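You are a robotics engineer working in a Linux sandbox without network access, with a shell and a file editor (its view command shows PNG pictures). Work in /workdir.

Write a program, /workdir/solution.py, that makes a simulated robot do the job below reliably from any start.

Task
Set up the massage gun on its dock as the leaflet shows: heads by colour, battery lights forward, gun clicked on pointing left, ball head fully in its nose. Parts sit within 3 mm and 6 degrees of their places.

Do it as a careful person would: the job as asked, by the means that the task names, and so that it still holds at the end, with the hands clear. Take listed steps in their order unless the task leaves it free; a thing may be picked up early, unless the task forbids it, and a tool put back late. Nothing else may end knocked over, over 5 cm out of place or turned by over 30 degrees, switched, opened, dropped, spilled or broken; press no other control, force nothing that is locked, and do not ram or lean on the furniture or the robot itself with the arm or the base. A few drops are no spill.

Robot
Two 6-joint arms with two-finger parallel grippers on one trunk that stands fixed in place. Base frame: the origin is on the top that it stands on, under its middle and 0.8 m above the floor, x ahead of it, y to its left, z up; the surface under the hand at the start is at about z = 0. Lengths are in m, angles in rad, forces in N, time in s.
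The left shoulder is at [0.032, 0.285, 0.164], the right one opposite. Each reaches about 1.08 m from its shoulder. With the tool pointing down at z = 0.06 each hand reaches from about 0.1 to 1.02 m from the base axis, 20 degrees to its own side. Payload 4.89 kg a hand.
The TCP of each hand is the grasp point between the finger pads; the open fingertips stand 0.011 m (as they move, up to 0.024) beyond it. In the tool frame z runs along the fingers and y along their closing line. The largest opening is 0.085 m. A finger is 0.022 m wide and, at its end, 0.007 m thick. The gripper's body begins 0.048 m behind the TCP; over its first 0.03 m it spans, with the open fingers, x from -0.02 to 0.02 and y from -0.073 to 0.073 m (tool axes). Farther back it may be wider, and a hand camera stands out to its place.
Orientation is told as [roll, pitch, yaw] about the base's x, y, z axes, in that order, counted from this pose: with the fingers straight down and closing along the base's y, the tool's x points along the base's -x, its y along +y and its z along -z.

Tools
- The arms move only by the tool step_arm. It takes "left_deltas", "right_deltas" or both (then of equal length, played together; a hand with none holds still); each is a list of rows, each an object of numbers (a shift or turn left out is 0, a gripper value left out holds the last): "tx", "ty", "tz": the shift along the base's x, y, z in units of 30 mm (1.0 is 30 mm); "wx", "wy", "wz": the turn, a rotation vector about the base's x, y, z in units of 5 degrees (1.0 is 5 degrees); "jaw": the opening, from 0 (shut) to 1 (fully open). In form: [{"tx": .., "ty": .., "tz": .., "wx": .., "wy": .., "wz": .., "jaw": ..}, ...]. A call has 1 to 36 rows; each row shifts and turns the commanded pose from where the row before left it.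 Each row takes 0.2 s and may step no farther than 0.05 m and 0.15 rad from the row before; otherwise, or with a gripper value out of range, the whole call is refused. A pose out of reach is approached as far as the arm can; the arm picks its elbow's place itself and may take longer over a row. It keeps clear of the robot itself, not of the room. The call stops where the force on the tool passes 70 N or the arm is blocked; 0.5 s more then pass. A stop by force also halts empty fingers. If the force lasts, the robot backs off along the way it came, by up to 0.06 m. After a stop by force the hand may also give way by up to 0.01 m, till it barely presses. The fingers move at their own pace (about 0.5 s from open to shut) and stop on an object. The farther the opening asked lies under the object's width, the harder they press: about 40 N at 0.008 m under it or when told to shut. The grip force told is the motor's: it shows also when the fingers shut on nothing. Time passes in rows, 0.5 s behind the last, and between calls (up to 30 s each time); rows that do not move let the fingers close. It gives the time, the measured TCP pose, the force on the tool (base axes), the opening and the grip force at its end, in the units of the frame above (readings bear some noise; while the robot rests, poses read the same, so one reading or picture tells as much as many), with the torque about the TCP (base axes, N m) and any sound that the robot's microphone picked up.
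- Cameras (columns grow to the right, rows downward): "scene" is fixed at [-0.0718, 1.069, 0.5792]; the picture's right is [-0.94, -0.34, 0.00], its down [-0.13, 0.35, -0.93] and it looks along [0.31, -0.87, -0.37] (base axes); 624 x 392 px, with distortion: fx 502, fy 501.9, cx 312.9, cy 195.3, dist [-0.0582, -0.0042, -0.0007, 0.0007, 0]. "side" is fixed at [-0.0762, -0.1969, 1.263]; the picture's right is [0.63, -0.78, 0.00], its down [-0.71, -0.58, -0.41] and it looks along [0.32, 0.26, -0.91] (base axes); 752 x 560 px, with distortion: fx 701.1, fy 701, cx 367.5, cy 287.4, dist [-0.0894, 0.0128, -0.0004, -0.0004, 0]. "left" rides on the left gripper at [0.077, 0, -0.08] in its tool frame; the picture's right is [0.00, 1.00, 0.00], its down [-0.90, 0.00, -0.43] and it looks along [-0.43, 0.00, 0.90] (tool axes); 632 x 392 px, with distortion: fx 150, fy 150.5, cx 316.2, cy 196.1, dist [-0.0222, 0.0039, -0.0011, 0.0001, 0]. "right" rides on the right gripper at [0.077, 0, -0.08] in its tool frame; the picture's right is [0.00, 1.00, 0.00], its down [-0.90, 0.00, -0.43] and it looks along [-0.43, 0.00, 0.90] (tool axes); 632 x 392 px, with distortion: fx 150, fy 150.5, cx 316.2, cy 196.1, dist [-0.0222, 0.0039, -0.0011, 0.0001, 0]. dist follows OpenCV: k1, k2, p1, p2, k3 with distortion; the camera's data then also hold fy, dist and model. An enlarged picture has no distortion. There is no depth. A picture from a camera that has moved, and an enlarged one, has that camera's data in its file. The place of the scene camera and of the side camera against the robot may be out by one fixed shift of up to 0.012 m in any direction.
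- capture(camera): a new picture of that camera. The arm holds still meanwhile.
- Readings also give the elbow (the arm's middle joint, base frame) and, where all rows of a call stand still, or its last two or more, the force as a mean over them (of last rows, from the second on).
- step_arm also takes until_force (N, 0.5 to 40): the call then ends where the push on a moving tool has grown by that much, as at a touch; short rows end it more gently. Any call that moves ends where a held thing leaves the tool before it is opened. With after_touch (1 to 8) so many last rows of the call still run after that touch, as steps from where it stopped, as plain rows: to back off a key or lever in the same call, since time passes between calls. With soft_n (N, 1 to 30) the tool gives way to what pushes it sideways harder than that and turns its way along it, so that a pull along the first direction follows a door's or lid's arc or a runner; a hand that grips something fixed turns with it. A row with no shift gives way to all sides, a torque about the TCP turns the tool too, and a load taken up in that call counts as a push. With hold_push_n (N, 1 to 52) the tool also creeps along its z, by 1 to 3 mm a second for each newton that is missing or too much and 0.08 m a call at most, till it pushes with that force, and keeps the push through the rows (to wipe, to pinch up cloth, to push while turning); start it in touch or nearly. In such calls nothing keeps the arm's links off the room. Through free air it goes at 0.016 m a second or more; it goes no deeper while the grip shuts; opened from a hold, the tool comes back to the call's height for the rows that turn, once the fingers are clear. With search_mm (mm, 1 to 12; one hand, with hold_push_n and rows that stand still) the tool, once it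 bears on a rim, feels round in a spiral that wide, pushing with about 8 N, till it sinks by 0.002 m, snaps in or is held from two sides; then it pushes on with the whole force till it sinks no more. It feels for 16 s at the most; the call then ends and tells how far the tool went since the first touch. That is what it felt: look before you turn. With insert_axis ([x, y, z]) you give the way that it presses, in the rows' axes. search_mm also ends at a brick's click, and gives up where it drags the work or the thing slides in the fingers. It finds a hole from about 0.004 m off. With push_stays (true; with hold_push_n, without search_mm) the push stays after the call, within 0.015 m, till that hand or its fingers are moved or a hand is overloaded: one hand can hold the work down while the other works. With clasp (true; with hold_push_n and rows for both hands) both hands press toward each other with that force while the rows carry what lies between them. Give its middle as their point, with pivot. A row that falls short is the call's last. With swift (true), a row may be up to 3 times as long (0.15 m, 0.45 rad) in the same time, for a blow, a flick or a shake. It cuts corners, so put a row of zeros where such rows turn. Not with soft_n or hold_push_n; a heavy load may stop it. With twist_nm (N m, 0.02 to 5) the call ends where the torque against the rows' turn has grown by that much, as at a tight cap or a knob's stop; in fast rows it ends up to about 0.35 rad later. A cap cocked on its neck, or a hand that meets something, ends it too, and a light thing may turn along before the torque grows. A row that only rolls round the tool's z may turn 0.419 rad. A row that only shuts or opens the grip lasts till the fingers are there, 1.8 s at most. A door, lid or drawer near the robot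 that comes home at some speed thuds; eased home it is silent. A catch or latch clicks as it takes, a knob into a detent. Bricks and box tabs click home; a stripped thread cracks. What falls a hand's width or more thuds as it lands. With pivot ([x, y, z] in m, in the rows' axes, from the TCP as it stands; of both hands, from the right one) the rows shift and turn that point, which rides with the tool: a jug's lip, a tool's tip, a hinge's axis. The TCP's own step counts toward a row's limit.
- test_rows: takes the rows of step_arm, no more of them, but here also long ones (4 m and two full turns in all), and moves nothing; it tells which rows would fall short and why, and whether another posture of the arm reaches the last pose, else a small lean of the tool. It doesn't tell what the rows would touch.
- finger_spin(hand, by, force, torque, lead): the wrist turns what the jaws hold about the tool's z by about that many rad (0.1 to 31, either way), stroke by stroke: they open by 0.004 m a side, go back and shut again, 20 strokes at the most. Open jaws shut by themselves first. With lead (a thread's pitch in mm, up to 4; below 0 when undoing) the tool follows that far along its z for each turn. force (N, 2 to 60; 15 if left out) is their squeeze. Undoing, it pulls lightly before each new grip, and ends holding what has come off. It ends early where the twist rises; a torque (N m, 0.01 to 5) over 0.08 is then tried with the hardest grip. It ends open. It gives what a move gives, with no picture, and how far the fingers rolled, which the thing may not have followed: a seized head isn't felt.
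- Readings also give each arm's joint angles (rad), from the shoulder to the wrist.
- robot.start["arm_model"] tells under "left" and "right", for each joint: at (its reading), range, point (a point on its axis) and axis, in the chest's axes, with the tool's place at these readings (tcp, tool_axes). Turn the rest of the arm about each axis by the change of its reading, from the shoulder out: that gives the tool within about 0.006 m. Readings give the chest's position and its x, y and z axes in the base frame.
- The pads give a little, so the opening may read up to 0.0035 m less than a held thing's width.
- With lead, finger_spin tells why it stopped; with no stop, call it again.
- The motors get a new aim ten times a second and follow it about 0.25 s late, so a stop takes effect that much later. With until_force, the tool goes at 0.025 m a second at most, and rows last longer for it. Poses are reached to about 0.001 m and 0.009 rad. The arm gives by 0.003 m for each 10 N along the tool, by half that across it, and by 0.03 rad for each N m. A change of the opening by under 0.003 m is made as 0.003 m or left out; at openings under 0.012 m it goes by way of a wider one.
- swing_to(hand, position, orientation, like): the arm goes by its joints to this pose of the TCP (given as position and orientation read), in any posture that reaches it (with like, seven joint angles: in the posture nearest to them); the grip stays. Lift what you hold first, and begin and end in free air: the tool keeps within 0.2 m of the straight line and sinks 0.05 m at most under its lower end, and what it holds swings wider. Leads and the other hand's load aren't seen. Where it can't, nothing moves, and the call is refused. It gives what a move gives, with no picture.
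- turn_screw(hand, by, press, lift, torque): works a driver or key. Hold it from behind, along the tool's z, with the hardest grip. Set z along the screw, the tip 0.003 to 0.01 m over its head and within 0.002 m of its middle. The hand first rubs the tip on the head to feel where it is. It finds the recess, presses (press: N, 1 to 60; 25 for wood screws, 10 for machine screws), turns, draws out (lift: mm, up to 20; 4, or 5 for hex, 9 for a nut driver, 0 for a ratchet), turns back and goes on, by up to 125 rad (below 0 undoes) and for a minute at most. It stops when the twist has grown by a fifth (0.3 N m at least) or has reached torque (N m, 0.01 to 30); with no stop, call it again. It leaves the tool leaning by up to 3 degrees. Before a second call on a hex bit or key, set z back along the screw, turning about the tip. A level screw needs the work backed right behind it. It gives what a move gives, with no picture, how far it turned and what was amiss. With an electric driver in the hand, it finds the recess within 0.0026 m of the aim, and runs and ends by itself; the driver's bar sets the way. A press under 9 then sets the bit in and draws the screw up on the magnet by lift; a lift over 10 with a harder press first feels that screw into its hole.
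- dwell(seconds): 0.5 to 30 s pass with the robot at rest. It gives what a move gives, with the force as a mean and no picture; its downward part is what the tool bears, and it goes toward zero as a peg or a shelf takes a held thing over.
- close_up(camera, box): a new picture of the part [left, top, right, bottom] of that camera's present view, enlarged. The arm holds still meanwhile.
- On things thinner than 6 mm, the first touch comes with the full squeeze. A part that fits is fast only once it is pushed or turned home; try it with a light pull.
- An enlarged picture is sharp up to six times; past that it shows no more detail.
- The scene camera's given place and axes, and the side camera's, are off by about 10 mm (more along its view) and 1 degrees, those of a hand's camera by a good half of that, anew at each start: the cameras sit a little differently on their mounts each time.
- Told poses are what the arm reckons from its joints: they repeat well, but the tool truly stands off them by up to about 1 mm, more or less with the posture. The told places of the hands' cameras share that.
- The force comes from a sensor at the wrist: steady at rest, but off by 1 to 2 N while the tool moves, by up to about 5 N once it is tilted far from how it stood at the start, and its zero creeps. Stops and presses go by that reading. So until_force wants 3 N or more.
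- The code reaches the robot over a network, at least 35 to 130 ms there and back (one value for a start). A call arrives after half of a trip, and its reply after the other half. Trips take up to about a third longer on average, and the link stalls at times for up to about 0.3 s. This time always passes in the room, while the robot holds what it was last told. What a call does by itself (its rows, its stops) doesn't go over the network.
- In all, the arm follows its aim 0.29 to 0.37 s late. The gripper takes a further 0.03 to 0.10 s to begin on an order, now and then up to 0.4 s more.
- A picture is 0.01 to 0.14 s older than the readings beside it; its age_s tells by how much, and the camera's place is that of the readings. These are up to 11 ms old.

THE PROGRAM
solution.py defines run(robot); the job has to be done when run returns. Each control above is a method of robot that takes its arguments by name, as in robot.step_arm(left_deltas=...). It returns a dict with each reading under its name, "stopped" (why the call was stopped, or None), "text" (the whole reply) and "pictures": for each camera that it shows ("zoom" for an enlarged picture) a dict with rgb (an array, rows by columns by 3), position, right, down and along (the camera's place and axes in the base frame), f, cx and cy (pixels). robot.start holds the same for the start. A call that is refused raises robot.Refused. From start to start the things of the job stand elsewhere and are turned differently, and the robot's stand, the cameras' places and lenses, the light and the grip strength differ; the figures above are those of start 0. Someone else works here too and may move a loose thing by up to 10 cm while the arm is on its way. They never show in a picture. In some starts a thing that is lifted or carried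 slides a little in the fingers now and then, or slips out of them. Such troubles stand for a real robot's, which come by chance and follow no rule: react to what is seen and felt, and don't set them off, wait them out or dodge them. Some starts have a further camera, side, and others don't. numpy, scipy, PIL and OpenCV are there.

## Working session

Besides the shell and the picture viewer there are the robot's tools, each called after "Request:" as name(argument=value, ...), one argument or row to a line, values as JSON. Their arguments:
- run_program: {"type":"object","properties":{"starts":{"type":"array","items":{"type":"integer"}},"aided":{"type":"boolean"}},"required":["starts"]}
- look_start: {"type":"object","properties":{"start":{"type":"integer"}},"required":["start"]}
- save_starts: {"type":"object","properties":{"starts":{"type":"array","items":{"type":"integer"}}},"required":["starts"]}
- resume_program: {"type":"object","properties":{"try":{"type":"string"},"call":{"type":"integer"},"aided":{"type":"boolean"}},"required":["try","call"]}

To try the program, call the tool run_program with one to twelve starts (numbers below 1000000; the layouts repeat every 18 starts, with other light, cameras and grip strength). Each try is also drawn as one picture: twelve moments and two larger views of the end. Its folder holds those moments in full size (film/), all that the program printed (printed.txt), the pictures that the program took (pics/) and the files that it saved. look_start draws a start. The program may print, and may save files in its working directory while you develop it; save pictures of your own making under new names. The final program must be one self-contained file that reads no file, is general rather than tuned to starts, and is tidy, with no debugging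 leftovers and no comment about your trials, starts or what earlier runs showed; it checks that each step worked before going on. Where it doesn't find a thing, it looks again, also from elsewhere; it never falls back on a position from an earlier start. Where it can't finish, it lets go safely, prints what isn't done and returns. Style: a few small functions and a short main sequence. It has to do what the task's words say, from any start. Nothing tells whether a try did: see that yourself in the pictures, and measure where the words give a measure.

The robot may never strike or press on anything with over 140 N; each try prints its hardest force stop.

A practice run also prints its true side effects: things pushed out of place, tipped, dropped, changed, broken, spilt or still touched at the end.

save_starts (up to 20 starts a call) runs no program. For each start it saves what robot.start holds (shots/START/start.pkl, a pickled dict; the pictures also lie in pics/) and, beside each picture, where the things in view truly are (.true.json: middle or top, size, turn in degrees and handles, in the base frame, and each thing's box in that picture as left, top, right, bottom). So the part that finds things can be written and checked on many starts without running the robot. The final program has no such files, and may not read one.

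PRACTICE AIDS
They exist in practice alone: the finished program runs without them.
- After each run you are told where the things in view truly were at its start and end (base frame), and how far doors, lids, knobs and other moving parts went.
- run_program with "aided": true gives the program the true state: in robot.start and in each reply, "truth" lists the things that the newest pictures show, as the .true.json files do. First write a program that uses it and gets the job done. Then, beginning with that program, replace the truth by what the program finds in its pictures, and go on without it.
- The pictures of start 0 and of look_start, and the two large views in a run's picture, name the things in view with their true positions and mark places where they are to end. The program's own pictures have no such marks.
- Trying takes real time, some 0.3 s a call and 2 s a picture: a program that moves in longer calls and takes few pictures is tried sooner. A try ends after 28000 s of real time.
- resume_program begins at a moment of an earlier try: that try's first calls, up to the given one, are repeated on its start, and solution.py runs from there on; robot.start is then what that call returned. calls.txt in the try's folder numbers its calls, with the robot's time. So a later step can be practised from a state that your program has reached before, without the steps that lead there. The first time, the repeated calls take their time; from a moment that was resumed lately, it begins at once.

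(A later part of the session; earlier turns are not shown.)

```bash
cd /workdir; wc -l runs/017_start4/log.txt; du -sh runs/017_start4; head -150 runs/017_start4/log.txt | cut -c1-170
```

```text
238 runs/017_start4/log.txt
91M	runs/017_start4
[24 53s] calibrate [1.0, -2.4, 1.5] [-1.09, 0.49, -0.27] err [-0.4, -0.3, 0.1] tilt 0.0/0 dyaw -0.0
[46 110s] calibrate [2.8, -2.2, 15.4] [0.29, -0.88, -0.37] err [-0.9, 1.1, 0.1] tilt 0.0/0 dyaw -0.0
[46 112s]   find fork head 22 merit 0.81 err [-0.5, 1.0, -0.9] tilt 0.5/0 dyaw -0.0 at [0.395, -0.137, 0.046]
[46 114s]   find bullet head 22 merit 0.69 err [-0.6, -0.3, 0.5] tilt 0.3/0 at [0.394, 0.138, 0.047]
[46 115s]   find flat head 22 merit 0.81 err [-0.1, 2.2, -0.7] tilt 3.5/0 at [0.395, -0.026, 0.036]
[46 120s]   find spiked head 22 merit 0.78 err [-0.8, 1.3, -0.8] tilt 0.9/0 dyaw 1.6 at [0.394, 0.028, 0.04]
[46 122s]   find cushion head 22 merit 0.82 err [-0.4, 1.4, -0.7] tilt 1.1/0 at [0.395, -0.082, 0.04]
[46 124s]   find wedge head 22 merit 0.68 err [-0.6, 1.5, 0.0] tilt 1.4/0 dyaw 0.1 at [0.394, 0.083, 0.046]
[46 128s]   find battery 22 merit 0.79 err [-1.2, -0.3, -0.4] tilt 0.8/0 dyaw 0.4 at [0.447, 0.267, 0.059]
[46 134s]   find gun 22 merit 0.76 err [-1.5, 0.6, -0.2] tilt 0.4/0 dyaw 0.1 at [0.277, -0.231, 0.053]
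[46 136s]   find ball head 22 merit 0.84 err [-0.2, -0.0, 0.5] tilt 89.8/90 at [0.25, 0.231, 0.03]
[46 136s] == MOVE fork head right cost 2.7 w 17 lean 1/0 from [0.395, -0.137, 0.046] to [0.293, -0.101, 0.058] cam [-0.0, -1.0, -0.0]
[49 160s]   confirm fork head True [49] share 0.93 vis 193 err [-0.7, 2.2, -0.8] tilt 0.3/0 dyaw -0.0
[52 164s]   feel short 0.8 off [-0.2, 0.0, 0.8] F [-0.7, 0.2, 0.0]
[54 168s]   picked w 0.0168 grip 31.5
[56 173s]   gauge [56] shares [0.74, 0.74] vis 172 tip shift [0.6, 0.6, -0.1] rot [0.9, -0.0, 0.4] err [-1.0, 0.8, 0.0] tilt 1.0/1 dyaw -0.3
[57 174s]   confirm dock True [57] share 0.96 vis 816 err [-0.7, 1.2, 0.1] tilt 0.0/0 dyaw -0.0
[59 186s]    reply right stopped in row 26 (right hand): the force on the tool changed by as mu None F [-0.7, 0.3, 0.3] at [0.2951, -0.0995, 0.0855] w 0.0168
[59 186s]   feel short 4.5 off [0.3, 0.7, 4.4] F [-0.7, 0.3, 0.3]
[66 205s]   confirm dock True [64, 66] share 0.98 vis 2032 err [-1.0, 1.1, -0.9] tilt 0.0/0 dyaw 0.1
[66 205s]   confirm fork head True [64, 66] share 0.88 vis 388 err [-0.3, 1.2, -2.0] tilt 0.2/0 dyaw -0.2
[66 205s]   inspected fork head seated [-0.0, 0.4, -0.4] tilt 0.3 yaw -0.3 | true [0.294, -0.102, 0.059] -90.0 0
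[66 206s] == MOVE bullet head right cost 1.1 w 25 lean 0/0 from [0.394, 0.138, 0.047] to [0.293, -0.044, 0.058] cam [-0.7, -0.7, -0.0]
[69 213s]   confirm bullet head True [69] share 0.95 vis 139 err [-0.9, 0.4, 0.8] tilt 0.2/0
[72 216s]   feel short 0.4 off [-0.0, 0.1, -0.4] F [-0.7, 0.4, 0.4]
[74 221s]   picked w 0.0248 grip 43.0
[76 226s]   gauge [76] shares [0.8, 0.55] vis 172 tip shift [-0.2, 1.0, -1.0] rot [0.4, -0.7, -0.0] err [-0.8, 0.9, 0.9] tilt 1.3/1
[77 226s]   confirm dock True [77] share 0.98 vis 1069 err [-0.6, 1.2, 0.2] tilt 0.0/0 dyaw 0.1
[79 235s]    reply right stopped in row 25 (right hand): the force on the tool changed by as mu None F [-0.2, 0.3, 0.1] at [0.2946, -0.0446, 0.0781] w 0.0248
[79 235s]   feel short 5.1 off [-0.0, -0.1, 5.1] F [-0.2, 0.3, 0.1]
[85 247s]   confirm dock True [83, 85] share 0.98 vis 2061 err [-0.7, 0.7, -0.4] tilt 0.1/0 dyaw -0.0
[85 247s]   confirm bullet head True [83, 85] share 0.78 vis 254 err [-0.4, 0.0, -1.0] tilt 0.9/0
[85 247s]   inspected bullet head seated [0.2, 0.2, -0.5] tilt 1.0 yaw 0.7 | true [0.294, -0.044, 0.059] -88.0 0
[85 248s] == MOVE flat head right cost 1.3 w 34 lean 4/0 from [0.395, -0.026, 0.036] to [0.293, 0.013, 0.049] cam [-0.7, -0.7, -0.0]
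[89 257s]   confirm flat head True [89] share 1.00 vis 136 err [0.1, 1.9, -0.8] tilt 3.4/0
[92 261s]   feel short 1.7 off [0.1, 1.4, -1.0] F [-0.3, 0.2, -0.1]
[94 265s]   picked w 0.0336 grip 33.3
[96 269s]   gauge [96] shares [0.73, 0.52] vis 176 tip shift [2.5, -0.0, -1.2] rot [1.2, 2.9, -0.0] err [-0.7, 2.0, -0.6] tilt 3.3/5
[97 269s]   confirm dock True [97] share 0.98 vis 874 err [-0.6, 1.1, 0.0] tilt 0.0/0 dyaw 0.1
[99 281s]    reply right stopped in row 26 (right hand): the force on the tool changed by as mu None F [-0.4, 0.9, 0.7] at [0.2942, 0.0128, 0.0777] w 0.0336
[99 281s]   feel short 3.7 off [0.3, 0.6, 3.7] F [-0.4, 0.9, 0.7]
[105 292s]   confirm dock True [103, 105] share 0.99 vis 2130 err [-0.7, 0.7, 0.1] tilt 0.0/0 dyaw 0.0
[105 292s]   confirm flat head True [103, 105] share 0.84 vis 258 err [-1.2, 0.9, -0.6] tilt 0.4/0
[105 292s]   inspected flat head seated [-0.4, -0.7, -0.5] tilt 0.4 yaw 0.0 | true [0.294, 0.012, 0.049] -99.0 0
[105 293s] == MOVE spiked head right cost 1.1 w 32 lean 1/0 from [0.394, 0.028, 0.04] to [0.235, -0.101, 0.052] cam [-0.7, -0.7, -0.0]
[108 300s]   confirm spiked head True [108] share 0.84 vis 136 err [-0.5, 1.7, -0.9] tilt 1.0/0 dyaw 1.6
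[112 304s]   feel short 1.2 off [-0.4, -0.7, 0.8] F [0.0, 0.0, -0.4]
[114 308s]   picked w 0.0315 grip 33.7
[116 313s]   gauge [116] shares [0.71, 0.71] vis 168 tip shift [-1.6, 1.0, 0.8] rot [0.1, -0.7, 0.1] err [-0.6, 1.2, -0.2] tilt 0.8/1 dyaw 0.9
[117 314s]   confirm dock True [117] share 0.98 vis 785 err [-0.6, 1.3, 0.2] tilt 0.0/0 dyaw 0.1
[120 327s]    reply right stopped in row 27 (right hand): the force on the tool changed by as mu None F [0.1, 0.2, 0.1] at [0.2359, -0.1016, 0.0789] w 0.0315
[120 327s]   feel short 3.6 off [0.2, 0.5, 3.5] F [0.1, 0.2, 0.1]
[126 344s]   confirm dock True [124, 126] share 0.99 vis 1828 err [-0.3, 1.1, -1.0] tilt 0.0/0 dyaw 0.0
[126 344s]   confirm spiked head True [124, 126] share 0.83 vis 287 err [-0.6, 0.6, -1.9] tilt 1.3/0 dyaw -1.2
[126 344s]   inspected spiked head seated [1.0, -0.1, -0.4] tilt 1.3 yaw -2.2 | true [0.236, -0.102, 0.053] -91.0 0
[126 346s] == MOVE cushion head right cost 1.1 w 34 lean 1/0 from [0.395, -0.082, 0.04] to [0.236, -0.044, 0.052] cam [-0.7, -0.7, -0.0]
[129 352s]   confirm cushion head True [129] share 1.00 vis 142 err [0.4, 1.8, -0.5] tilt 1.1/0
[132 357s]   feel short 0.4 off [-0.2, -0.1, -0.3] F [-0.3, 0.2, -0.3]
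[134 363s]   picked w 0.0336 grip 42.3
[136 369s]   gauge [136] shares [0.87, 0.89] vis 142 tip shift [0.1, 0.9, -0.2] rot [-0.1, 0.9, -0.0] err [-0.5, 1.9, -0.5] tilt 0.8/1
[137 370s]   confirm dock True [137] share 0.97 vis 694 err [-0.1, 0.9, -0.1] tilt 0.0/0 dyaw 0.1
[141 385s]    reply right stopped in row 27 (right hand): the force on the tool changed by as mu None F [-0.2, 0.3, 0.3] at [0.2364, -0.045, 0.0797] w 0.0336
[141 385s]   feel short 3.8 off [0.5, 0.2, 3.8] F [-0.2, 0.3, 0.3]
[147 396s]   confirm dock True [145, 147] share 0.98 vis 2049 err [-0.1, 0.7, -0.3] tilt 0.1/0 dyaw 0.1
[147 396s]   confirm cushion head True [145, 147] share 0.86 vis 271 err [-0.0, 0.4, -1.3] tilt 0.5/0
[147 397s]   inspected cushion head seated [0.5, -0.2, -0.8] tilt 0.6 yaw 0.2 | true [0.236, -0.045, 0.053] -77.0 0
[147 397s] == MOVE wedge head right cost 3.5 w 32 lean 1/0 from [0.394, 0.083, 0.046] to [0.236, 0.013, 0.058] cam [-1.0, -0.0, 0.0]
[150 402s]   confirm wedge head True [150] share 1.00 vis 160 err [0.1, 1.3, 0.1] tilt 1.7/0 dyaw -0.2
[155 408s]   feel short 0.6 off [0.1, 0.5, 0.2] F [-0.3, 0.1, -0.4]
[157 412s]   picked w 0.032 grip 42.3
[159 418s]   gauge [159] shares [0.98, 0.93] vis 157 tip shift [1.0, 0.1, 0.8] rot [-0.1, 1.6, 0.1] err [-0.2, 1.1, -0.7] tilt 1.9/2 dyaw -0.1
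[160 418s]   confirm dock True [160] share 0.99 vis 912 err [-0.2, 0.4, 0.1] tilt 0.1/0 dyaw 0.1
[162 429s]    reply right stopped in row 27 (right hand): the force on the tool changed by as mu None F [-0.1, 0.2, 0.5] at [0.2353, 0.0124, 0.0811] w 0.032
[162 429s]   feel short 3.8 off [0.2, 0.1, 3.8] F [-0.1, 0.2, 0.5]
[168 439s]   confirm dock True [166, 168] share 0.93 vis 2336 err [-0.8, 0.3, -0.0] tilt 0.0/0 dyaw -0.0
[168 439s]   confirm wedge head True [166, 168] share 0.66 vis 298 err [-0.8, 1.3, -0.6] tilt 2.4/0 dyaw 1.6
[168 439s]   inspected wedge head seated [-2.4, 0.3, -0.5] tilt 2.4 yaw 1.6 | true [0.236, 0.012, 0.058] -90.0 0
[168 439s] == MOVE battery right cost 0.9 w 36 lean 1/0 from [0.447, 0.267, 0.059] to [0.264, 0.088, 0.065] cam [-1.0, 0.0, 0.0]
[171 446s]   confirm battery True [171] share 0.89 vis 378 err [-0.8, 1.5, -0.3] tilt 0.2/0 dyaw 0.1
[176 451s]   feel short 0.7 off [0.3, 0.5, -0.3] F [-0.2, 0.3, -0.1]
[178 456s]   picked w 0.0361 grip 36.7
[180 462s]   gauge [180] shares [0.77, 0.71] vis 375 tip shift [1.5, 0.0, -0.3] rot [0.5, -0.3, 0.0] err [-0.4, 0.7, 0.8] tilt 0.8/1 dyaw -0.2
[181 463s]   confirm dock True [181] share 0.93 vis 748 err [-0.5, 0.7, 0.2] tilt 0.1/0 dyaw 0.1
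[185 485s]    reply right stopped in row 36 (right hand): the force on the tool changed by as mu None F [-0.6, -0.7, 0.2] at [0.2667, 0.0877, 0.0914] w 0.0361
[185 485s]   feel short 4.4 off [0.4, -0.2, 4.4] F [-0.6, -0.7, 0.2]
[191 494s]   confirm dock True [189, 191] share 0.99 vis 2199 err [-1.0, 0.6, 0.2] tilt 0.1/0 dyaw -0.0
[191 494s]   confirm battery True [189, 191] share 0.89 vis 552 err [-0.7, 1.2, -0.4] tilt 0.4/0 dyaw 0.2
[191 494s]   inspected battery seated [0.3, -1.0, -0.5] tilt 0.3 yaw 0.3 | true [0.264, 0.087, 0.065] -90.0 0
[191 495s] == MOVE gun right cost 1.1 w 48 lean 0/0 from [0.277, -0.231, 0.053] to [0.264, 0.1, 0.141] cam [-0.0, 1.0, 0.0]
[194 500s]   confirm gun True [194] share 0.86 vis 589 err [-0.5, 0.5, 0.1] tilt 0.5/0 dyaw 0.1
[199 505s]   feel short 0.9 off [-0.8, -0.5, 0.1] F [-0.1, 0.0, -0.1]
[201 510s]   picked w 0.0476 grip 36.6
[203 517s]   gauge [203] shares [0.66, 0.43] vis 705 tip shift [-2.3, -1.2, -0.4] rot [0.2, -0.3, 0.4] err [-1.0, 0.2, 0.6] tilt 0.7/0 dyaw -0.2
[204 518s]   confirm dock True [204] share 0.89 vis 162 err [-0.9, 0.3, 0.2] tilt 0.1/0 dyaw 0.0
[207 531s]    reply right stopped in row 24 (right hand): the force on the tool changed by as mu None F [-1.3, -0.4, -2.4] at [0.265, 0.0892, 0.1694] w 0.0476
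[207 531s]   feel short 6.6 off [0.1, -0.3, 6.5] F [-1.3, -0.4, -2.4]
[213 545s]   confirm dock True [211, 213] share 0.98 vis 1562 err [-1.2, 0.8, 0.2] tilt 0.1/0 dyaw 0.0
[213 545s]   confirm gun True [211, 213] share 0.82 vis 1110 err [-1.3, 1.1, 0.8] tilt 0.2/0 dyaw -0.9
[213 545s]   inspected gun seated [-0.5, 0.5, 2.2] tilt 0.6 yaw -0.2 | true [0.265, 0.1, 0.142] -89.0 0
[213 545s] == PRESS
[216 561s]    reply right stopped in row 19 (right hand): the force on the tool changed by as mu None F [0.0, 0.6, 0.4] at [0.2633, 0.0887, 0.2107] w 0.0
[216 561s]   feel short 6.3 off [-0.2, 0.1, 6.3] F [0.0, 0.6, 0.4]
[221 580s]    reply right None snap F [-2.2, -2.8, 29.4] at [0.2636, 0.0895, 0.2089] w 0.0
[224 586s]   pressed, clicked True
[228 596s]   confirm dock True [226, 228] share 0.99 vis 1577 err [-1.0, 0.7, 0.0] tilt 0.1/0 dyaw -0.0
[228 597s]   confirm gun True [226, 228] share 0.79 vis 1110 err [-1.3, 1.2, 0.4] tilt 0.4/0 dyaw -0.4
[228 597s]   inspected gun seated [-0.9, 0.2, 0.9] tilt 0.5 yaw 0.4 | true [0.265, 0.1, 0.141] -89.0 0
[228 597s] == MOVE ball head left cost 5.7 w 36 lean 13/0 from [0.25, 0.231, 0.03] to [0.263, 0.179, 0.162] cam [-0.0, 1.0, 0.0]
[232 609s]   confirm ball head True [232] share 0.90 vis 202 err [-0.2, -0.2, 0.4] tilt 89.6/90
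[235 612s]   feel short 0.2 off [0.0, -0.1, 0.2] F [-0.1, -1.6, 1.3]
[237 617s]   picked w 0.0361 grip 38.1
[239 621s]   gauge [239] shares [0.79, 0.6] vis 189 tip shift [-0.1, 0.4, 0.5] rot [-0.0, -0.0, -0.2] err [-0.4, 0.3, 0.7] tilt 89.6/90
[240 622s]   confirm dock True [240] share 0.95 vis 159 err [-0.4, -0.9, 0.0] tilt 0.1/0 dyaw -0.1
[241 623s]   confirm gun True [241] share 0.52 vis 422 err [-0.6, -0.7, 0.7] tilt 0.5/0 dyaw -0.7
[243 635s]    reply left stopped in row 27 (left hand): the force on the tool changed by as muc None F [-0.6, 0.6, -0.5] at [0.2635, 0.1886, 0.1826] w 0.0361
[243 635s]   feel short 7.7 off [-0.2, 7.7, 0.5] F [-0.6, 0.6, -0.5]
[244 638s]   feel short 0.5 off [0.3, -0.0, -0.3] F [-0.6, 0.4, -0.3]
[251 654s]   confirm dock True [248, 251] share 0.98 vis 1030 err [-0.6, -0.3, 0.6] tilt 0.1/0 dyaw -0.0
[251 655s]   confirm ball head True [248, 251] share 0.96 vis 337 err [-0.7, 0.2, 0.1] tilt 95.7/96
[251 655s]   inspected ball head NOT SEATED [-0.5, -0.3, 1.8] tilt 6.3 yaw -2.2 | true [0.264, 0.179, 0.159] 159.0 96
[251 655s] == MOVE ball head left cost 0.7 w 36 lean 6/1 from [0.263, 0.179, 0.159] to [0.264, 0.178, 0.163] cam [0.0, -1.0, -0.0]
[254 662s]   confirm ball head True [254] share 0.98 vis 122 err [-0.8, 0.3, 0.1] tilt 95.7/96
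[257 666s]   feel short 1.1 off [0.3, 0.6, -1.0] F [-0.3, -0.6, 0.2]
[259 671s]   picked w 0.0357 grip 33.0
[261 675s]   gauge [261] shares [0.9, 0.9] vis 157 tip shift [0.6, 0.4, -0.0] rot [0.0, 0.1, -0.2] err [-0.8, 0.2, -0.2] tilt 89.9/90
[262 676s]   confirm dock True [262] share 1.00 vis 281 err [-0.8, -0.3, 0.3] tilt 0.1/0 dyaw -0.1
[263 677s]   confirm gun True [263] share 0.76 vis 362 err [-1.0, 0.1, 0.7] tilt 0.2/0 dyaw 0.3
[266 693s]    reply left stopped in row 29 (left hand): the force on the tool changed by as muc None F [-0.4, 0.4, 0.2] at [0.262, 0.1895, 0.1705] w 0.0357
[266 693s]   feel short 7.0 off [-0.4, 7.0, 0.5] F [-0.4, 0.4, 0.2]
[267 697s]   feel short 0.5 off [0.0, -0.2, -0.4] F [-0.1, 0.3, -0.8]
[273 712s]   confirm dock True [271, 273] share 0.98 vis 911 err [-0.2, -0.4, 0.3] tilt 0.1/0 dyaw -0.0
[273 712s]   confirm ball head True [271, 273] share 0.85 vis 353 err [-1.0, 0.1, 0.2] tilt 95.3/95
[273 712s]   inspected ball head seated [0.3, -0.4, 1.3] tilt 5.4 yaw -1.8 | true [0.263, 0.179, 0.159] 157.0 95
[277 725s]   confirm dock True [275, 277] share 0.98 vis 1778 err [-0.6, -0.3, 0.1] tilt 0.1/0 dyaw -0.0
[277 726s]   confirm fork head True [275, 277] share 0.84 vis 392 err [-1.4, 0.3, -1.3] tilt 0.5/0 dyaw -0.3
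[277 726s]   confirm bullet head True [275, 277] share 0.71 vis 287 err [-0.9, -0.4, -0.7] tilt 4.5/0
[277 726s]   confirm flat head True [275, 277] share 0.81 vis 257 err [-1.0, -0.3, -0.8] tilt 0.6/0
[277 726s]   confirm spiked head True [275, 277] share 0.85 vis 236 err [-1.2, 0.6, -1.1] tilt 2.1/0 dyaw 1.4
[277 726s]   confirm cushion head True [275, 277] share 0.83 vis 132 err [-0.2, -0.8, -2.0] tilt 1.2/0
[277 726s]   confirm wedge head True [275, 277] share 0.79 vis 154 err [-1.3, 0.0, 0.6] tilt 1.6/0 dyaw -0.2
[277 726s]   confirm battery True [275, 277] share 0.84 vis 137 err [-1.2, -0.0, -0.5] tilt 0.7/0 dyaw -1.6
[277 726s]   confirm gun True [275, 277] share 0.87 vis 1182 err [-0.3, 0.8, 0.2] tilt 0.3/0 dyaw -0.1
[277 726s]   confirm ball head True [275, 277] share 0.98 vis 235 err [-1.4, 0.2, -0.3] tilt 95.4/95
[277 726s]   inspected fork head seated [-0.8, 0.2, -0.6] tilt 0.4 yaw -0.3 | true [0.295, -0.102, 0.059] -90.0 0
[277 726s]   inspected bullet head NOT SEATED [-2.7, -2.2, -0.5] tilt 4.4 yaw 0.3 | true [0.294, -0.044, 0.059] -88.0 0
[277 726s]   inspected flat head seated [-0.0, -0.2, -0.7] tilt 0.7 yaw 0.1 | true [0.294, 0.012, 0.049] -99.0 0
[277 726s]   inspected spiked head seated [-1.9, -0.5, -0.5] tilt 2.0 yaw 0.4 | true [0.236, -0.102, 0.053] -91.0 0
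[277 726s]   inspected cushion head seated [0.3, -0.1, -1.9] tilt 1.1 yaw -0.7 | true [0.236, -0.045, 0.053] -77.0 0
[277 726s]   inspected wedge head seated [-0.0, 0.2, 0.6] tilt 1.7 yaw -0.1 | true [0.236, 0.012, 0.058] -90.0 0
[277 726s]   inspected battery seated [-0.2, 0.0, -0.6] tilt 0.8 yaw -0.6 | true [0.265, 0.088, 0.065] -89.0 0
```

```bash
cd /workdir; ls; wc -l src/* dev/*; cat src/a_base.py src/b_things.py
```

```text
dev
pics
runs
shots
solution.py
src
start0
view
  136 src/a_base.py
   77 src/b_things.py
  193 src/c_see.py
  128 src/d_find.py
  111 src/e_reach.py
   84 src/f_plan.py
  112 src/g_hand.py
  148 src/h_bench.py
  228 src/i_job.py
   39 dev/basic.py
    3 dev/build.sh
    2 dev/cal.npy
   40 dev/cal0.py
   29 dev/collect.py
   48 dev/dims.py
   18 dev/dims2.py
   36 dev/exp1.py
   14 dev/exp2.py
   13 dev/exp3.py
   18 dev/exp_head.py
   11 dev/grid.py
   36 dev/lib.py
   23 dev/mock.py
   27 dev/montage.py
   19 dev/probe.py
   80 dev/spy.py
 1673 total
"""Sets up the massage gun on its dock: six heads by colour, battery, gun, ball head.

The hand cameras are calibrated on the dock. Every part is found by fitting its outline to
pictures, carried with a grasp that is clear at both ends, and checked where it was put.
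Poses are 4x4 matrices in the base frame and lengths are metres; shape tables are millimetres.
"""
import collections
import contextlib
import functools
import itertools

import cv2
import numpy as np
from scipy import ndimage
from scipy.spatial import ConvexHull
from scipy.spatial.transform import Rotation

MM = 0.001
UP = np.array([0.0, 0.0, 1.0])
RAYS = Rotation.random(60, random_state=0).apply(UP)


class Trouble(Exception):
    """A step did not work out."""


# ---------------------------------------------------------------- poses

def pose(position=(0, 0, 0), axes=np.eye(3)):
    position, axes = np.asarray(position, float), np.asarray(axes, float)
    out = np.zeros(np.broadcast_shapes(position.shape[:-1], axes.shape[:-2]) + (4, 4))
    out[..., :3, :3], out[..., :3, 3], out[..., 3, 3] = axes, position, 1
    return out


def spin(axis, degrees):
    """The turn(s) about the x, y or z axis."""
    vector = np.multiply.outer(np.radians(degrees), np.eye(3)['xyz'.index(axis)])
    return pose(axes=Rotation.from_rotvec(vector).as_matrix())


def nudge(step):
    """The pose(s) for a shift followed by a rotation vector."""
    step = np.asarray(step, float)
    return pose(step[..., :3], Rotation.from_rotvec(step[..., 3:]).as_matrix())


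def shifted(poses, shift):
    return pose(shift) @ poses


def carry(poses, points):
    return points @ np.swapaxes(poses[..., :3, :3], -1, -2) + poses[..., None, :3, 3]


def inverse(poses):
    return np.linalg.inv(poses)


def length(vectors):
    return np.linalg.norm(vectors, axis=-1)


def unit(vectors):
    return vectors / np.maximum(length(vectors), 1e-9)[..., None]


def angle(a, b):
    return np.degrees(np.arccos(np.clip(np.sum(unit(a) * unit(b), -1), -1, 1)))


def apart(a, b):
    """Distance and angle in degrees between poses."""
    trace = np.sum(a[..., :3, :3] * b[..., :3, :3], (-1, -2))
    return length(a[..., :3, 3] - b[..., :3, 3]), np.degrees(np.arccos(np.clip((trace - 1) / 2, -1, 1)))


def heading(poses):
    return np.degrees(np.arctan2(poses[..., 1, 0], poses[..., 0, 0]))


def level(place, height):
    return shifted(spin('z', heading(place)), [*place[:2, 3], height])


def ramp(value, low, high):
    return np.clip((value - low) / (high - low), 0, 1)


# ---------------------------------------------------------------- shapes

class Solid:
    """A convex piece of one colour."""

    def __init__(self, colour, corners):
        hull = ConvexHull(corners)
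        self.colour = colour
        self.corners = hull.points[hull.vertices]
        self.planes = np.unique(hull.equations.round(6), axis=0)
        self.low, self.high = self.corners.min(0), self.corners.max(0)
        self.middle = (self.low + self.high) / 2
        self.rough = self.corners[np.unique((RAYS @ self.corners.T).argmax(1))]

    def distance(self, points):
        return (points @ self.planes[:, :3].T + self.planes[:, 3]).max(-1)

    def hides(self, eye, points):
        """Whether the solid lies between the eye and each of the points."""
        start = self.planes[:, :3] @ eye + self.planes[:, 3] + 0.15 * MM
        rate = (points - eye) @ self.planes[:, :3].T + 1e-12
        enter = np.where(rate < 0, -start / rate, 0).max(-1)
        leave = np.where(rate > 0, -start / rate, 1).min(-1)
        return np.maximum(enter, 0) < np.minimum(leave, 1)


def loft(colour, sections, at=(0, 0, 0), turn=np.eye(4), steps=7):
    """A solid through sections (z, radius) or (z, corner radius, half x, half y)."""
    arc = np.linspace(0, np.pi / 2, steps)
    corners = []
    for z, radius, *half in sections:
        quarter = np.subtract(half or [radius, radius], radius) + radius * np.c_[np.cos(arc), np.sin(arc)]
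        corners += [np.c_[quarter * signs, np.full(steps, z)] for signs in itertools.product((1, -1), repeat=2)]
    return Solid(colour, (carry(turn, np.vstack(corners)) + at) * MM)


def block(xs, ys, zs, colour=None):
    return Solid(colour, np.array(list(itertools.product(xs, ys, zs))) * MM)


def prism(profile, half_width):
    return Solid(None, np.array([(x, y, z) for x, z in profile for y in (-half_width, half_width)]) * MM)


def dome(z, radius, first=0):
    return [(z + radius * np.sin(a), radius * np.cos(a)) for a in np.radians(np.arange(first, 91, 15))]

# ---------------------------------------------------------------- the things of the job

class Thing:
    """A rigid thing. Its first solid is the one to look for; it enters its seat along its own -z.

    holds: (y, z, closing direction in degrees about z, width); fold: how many turns about z look alike.
    """

    def __init__(self, name, solids, holds=(), fold=1, base=None, seat=np.eye(4), depth=0):
        self.name, self.solids, self.holds, self.fold = name, solids, holds, fold
        self.base, self.seat, self.depth = base, seat, depth * MM
        self.corners = np.vstack([solid.corners for solid in solids])
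        self.middle = (self.corners.min(0) + self.corners.max(0)) / 2
        self.radius = length(self.corners - self.middle).max()
        self.alike = spin('z', np.arange(fold) * 360 / fold)

    def centre(self, places):
        return carry(places, self.middle[None])[..., 0, :]


ROUND = 24
BOARD_TOP, DOCK_TOP = 9 * MM, 43 * MM
SOCKETS = {'green': (29, -102), 'orange': (29, -45), 'blue': (29, 12),
           'red': (-29, -102), 'yellow': (-29, -45), 'purple': (-29, 12)}
BOARD = Thing('board', [block((-135, 135), (-300, 300), (-9, 0), 'grey'), block((57, 93), (-165, 165), (0, 22), 'wood'),
                        loft('wood', [(0, 10.5), (15, 10.5)], (-30, -232, 0)), block((-81, -59), (202, 208), (0, 10), 'wood')])
DOCK = Thing('dock', [loft('white', [(-34, 16, 62, 135), (0, 16, 62, 135)])] +
             [loft(colour, [(0, 21.35), (0.2, 21.35)], (x, y, 0), steps=9) for colour, (x, y) in SOCKETS.items()])
STEM = [loft('black', [(18, 11.5), (30, 11.5)]), loft('black', [(0, 6.8), (1.2, 8), (18, 8)])]
SIDEWAYS = spin('y', -90)


def head(name, solids, holds, fold):
    seat = shifted(spin('z', -90), np.r_[SOCKETS[solids[0].colour], -18] * MM)
    return Thing(name + ' head', solids + STEM, holds, fold, DOCK, seat, 18)


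HEADS = [
    head('fork', [loft('green', [(30.5, 3, 18, 5.5), (33.5, 6, 21, 8.5), (38, 6, 21, 8.5), (41, 3, 18, 5.5)])] +
         [loft('green', [(37, 7.9)] + dome(59.1, 7.9), (x, 0, 0)) for x in (-13.1, 13.1)], [(0, 40, 90, 17), (0, 40, 0, 42)], 2),
    head('bullet', [loft('orange', [(30, 12.3), (45, 12.5), (52, 11.2), (60, 8.3), (65, 4.4), (68, 0.5)])],
         [(0, 38, 0, 25)], ROUND),
    head('flat', [loft('blue', [(30, 11.5), (36, 17), (46.5, 17), (48, 15.5)])], [(0, 40, 0, 34)], ROUND),
    head('spiked', [loft('red', [(30, 12), (34, 16), (45.5, 16), (47, 14.5)])] +
         [loft('red', [(47, 3.6), (51, 3.6), (55, 0.3)], spin('z', turn)[:3, 0] * -out, steps=3)
          for turn, out in [(0, 0)] + [(72 * k, 10.5) for k in range(5)]], [(0, 39, turn, 32) for turn in (0, 12, 24)], 5),
    head('cushion', [loft('yellow', [(30, 12), (34, 17), (49, 17), (52, 15), (56, 0.5)])], [(0, 41, 0, 34)], ROUND),
    head('wedge', [loft('purple', [(30, 1.5, 14.5, 9.5), (32, 3, 16, 11), (64, 2.4, 16, 3.2), (66, 0.8, 14.5, 1.7)])],
         [(0, 41, 0, 32), (0, 30, 90, 23)], 2)]
BATTERY = Thing('battery', [loft('black', [(82, 5.5, 11.5, 13.5), (100, 5.5, 11.5, 13.5)]),
                            loft('silver', [(0, 9, 18, 20), (82, 9, 18, 20)])],
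                [(0, z, turn, width) for z in (68, 52) for turn, width in ((0, 36), (90, 40))],
                1, DOCK, shifted(spin('z', -90), [0, 88 * MM, -28 * MM]), 28)
LIGHTS = MM * np.array([(x, -20.3, z) for x in (-1, 0, 1) for z in range(53, 74)])
GUN = Thing('gun', [loft('pink', [(21.8, 23.9), (27.9, 23.9)], (0, 0, 64), SIDEWAYS),
                    loft('black', [(-51.5, 20), (-47.5, 23.8), (21.8, 23.8)], (0, 0, 64), SIDEWAYS),
                    loft('black', [(27.9, 23.8), (41.5, 23.8), (53.6, 14.9)], (0, 0, 64), SIDEWAYS),
                    loft('silver', [(53.6, 12.4), (76.3, 12.4)], (0, 0, 64), SIDEWAYS),
                    loft('black', [(0, 7.5, 17.5, 20), (50, 7.5, 17.5, 20)])],
            [(0, 64, 90, 47.6)] + [(y, z, 0, 35) for y in (-8, 0, 8) for z in (15, 21)],
            1, BATTERY, pose([0, 0, 82 * MM]), 18)
BALL = Thing('ball head', [loft('pink', dome(46, 18.1, -60))] + STEM, [(0, 46, 0, 36)], ROUND,
             GUN, shifted(SIDEWAYS, [-58.3 * MM, 0, 64 * MM]), 18)
PARTS = HEADS + [BATTERY, GUN, BALL]

# Round the board the bench is cluttered: the hands keep out of these spaces, given from the board's middle.
KEEP_OUT = [block((-400, 500), (-900, 900), (-60, -9)),
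            prism([(158, -9), (310, 260), (400, 260), (400, -9)], 235),
            block((360, 500), (-900, 900), (0, 800)), block((-40, 500), (-900, 900), (770, 800)),
            block((-140, 140), (360, 560), (-9, 70)), block((160, 360), (300, 560), (-9, 70)),
            block((-130, -45), (-480, -320), (-9, 55)), block((-45, 60), (-430, -325), (-9, 26)),
            block((65, 175), (-400, -330), (-9, 220)), block((185, 360), (-490, -335), (-9, 325)),
            block((-140, 360), (-700, -430), (-9, 80))]
UNSEEN = block((-200, 200), (-400, 400), (0, 105))
MAST = prism([(-200, 0), (55, 0), (55, 200), (-30, 900), (-200, 900)], 50)
```

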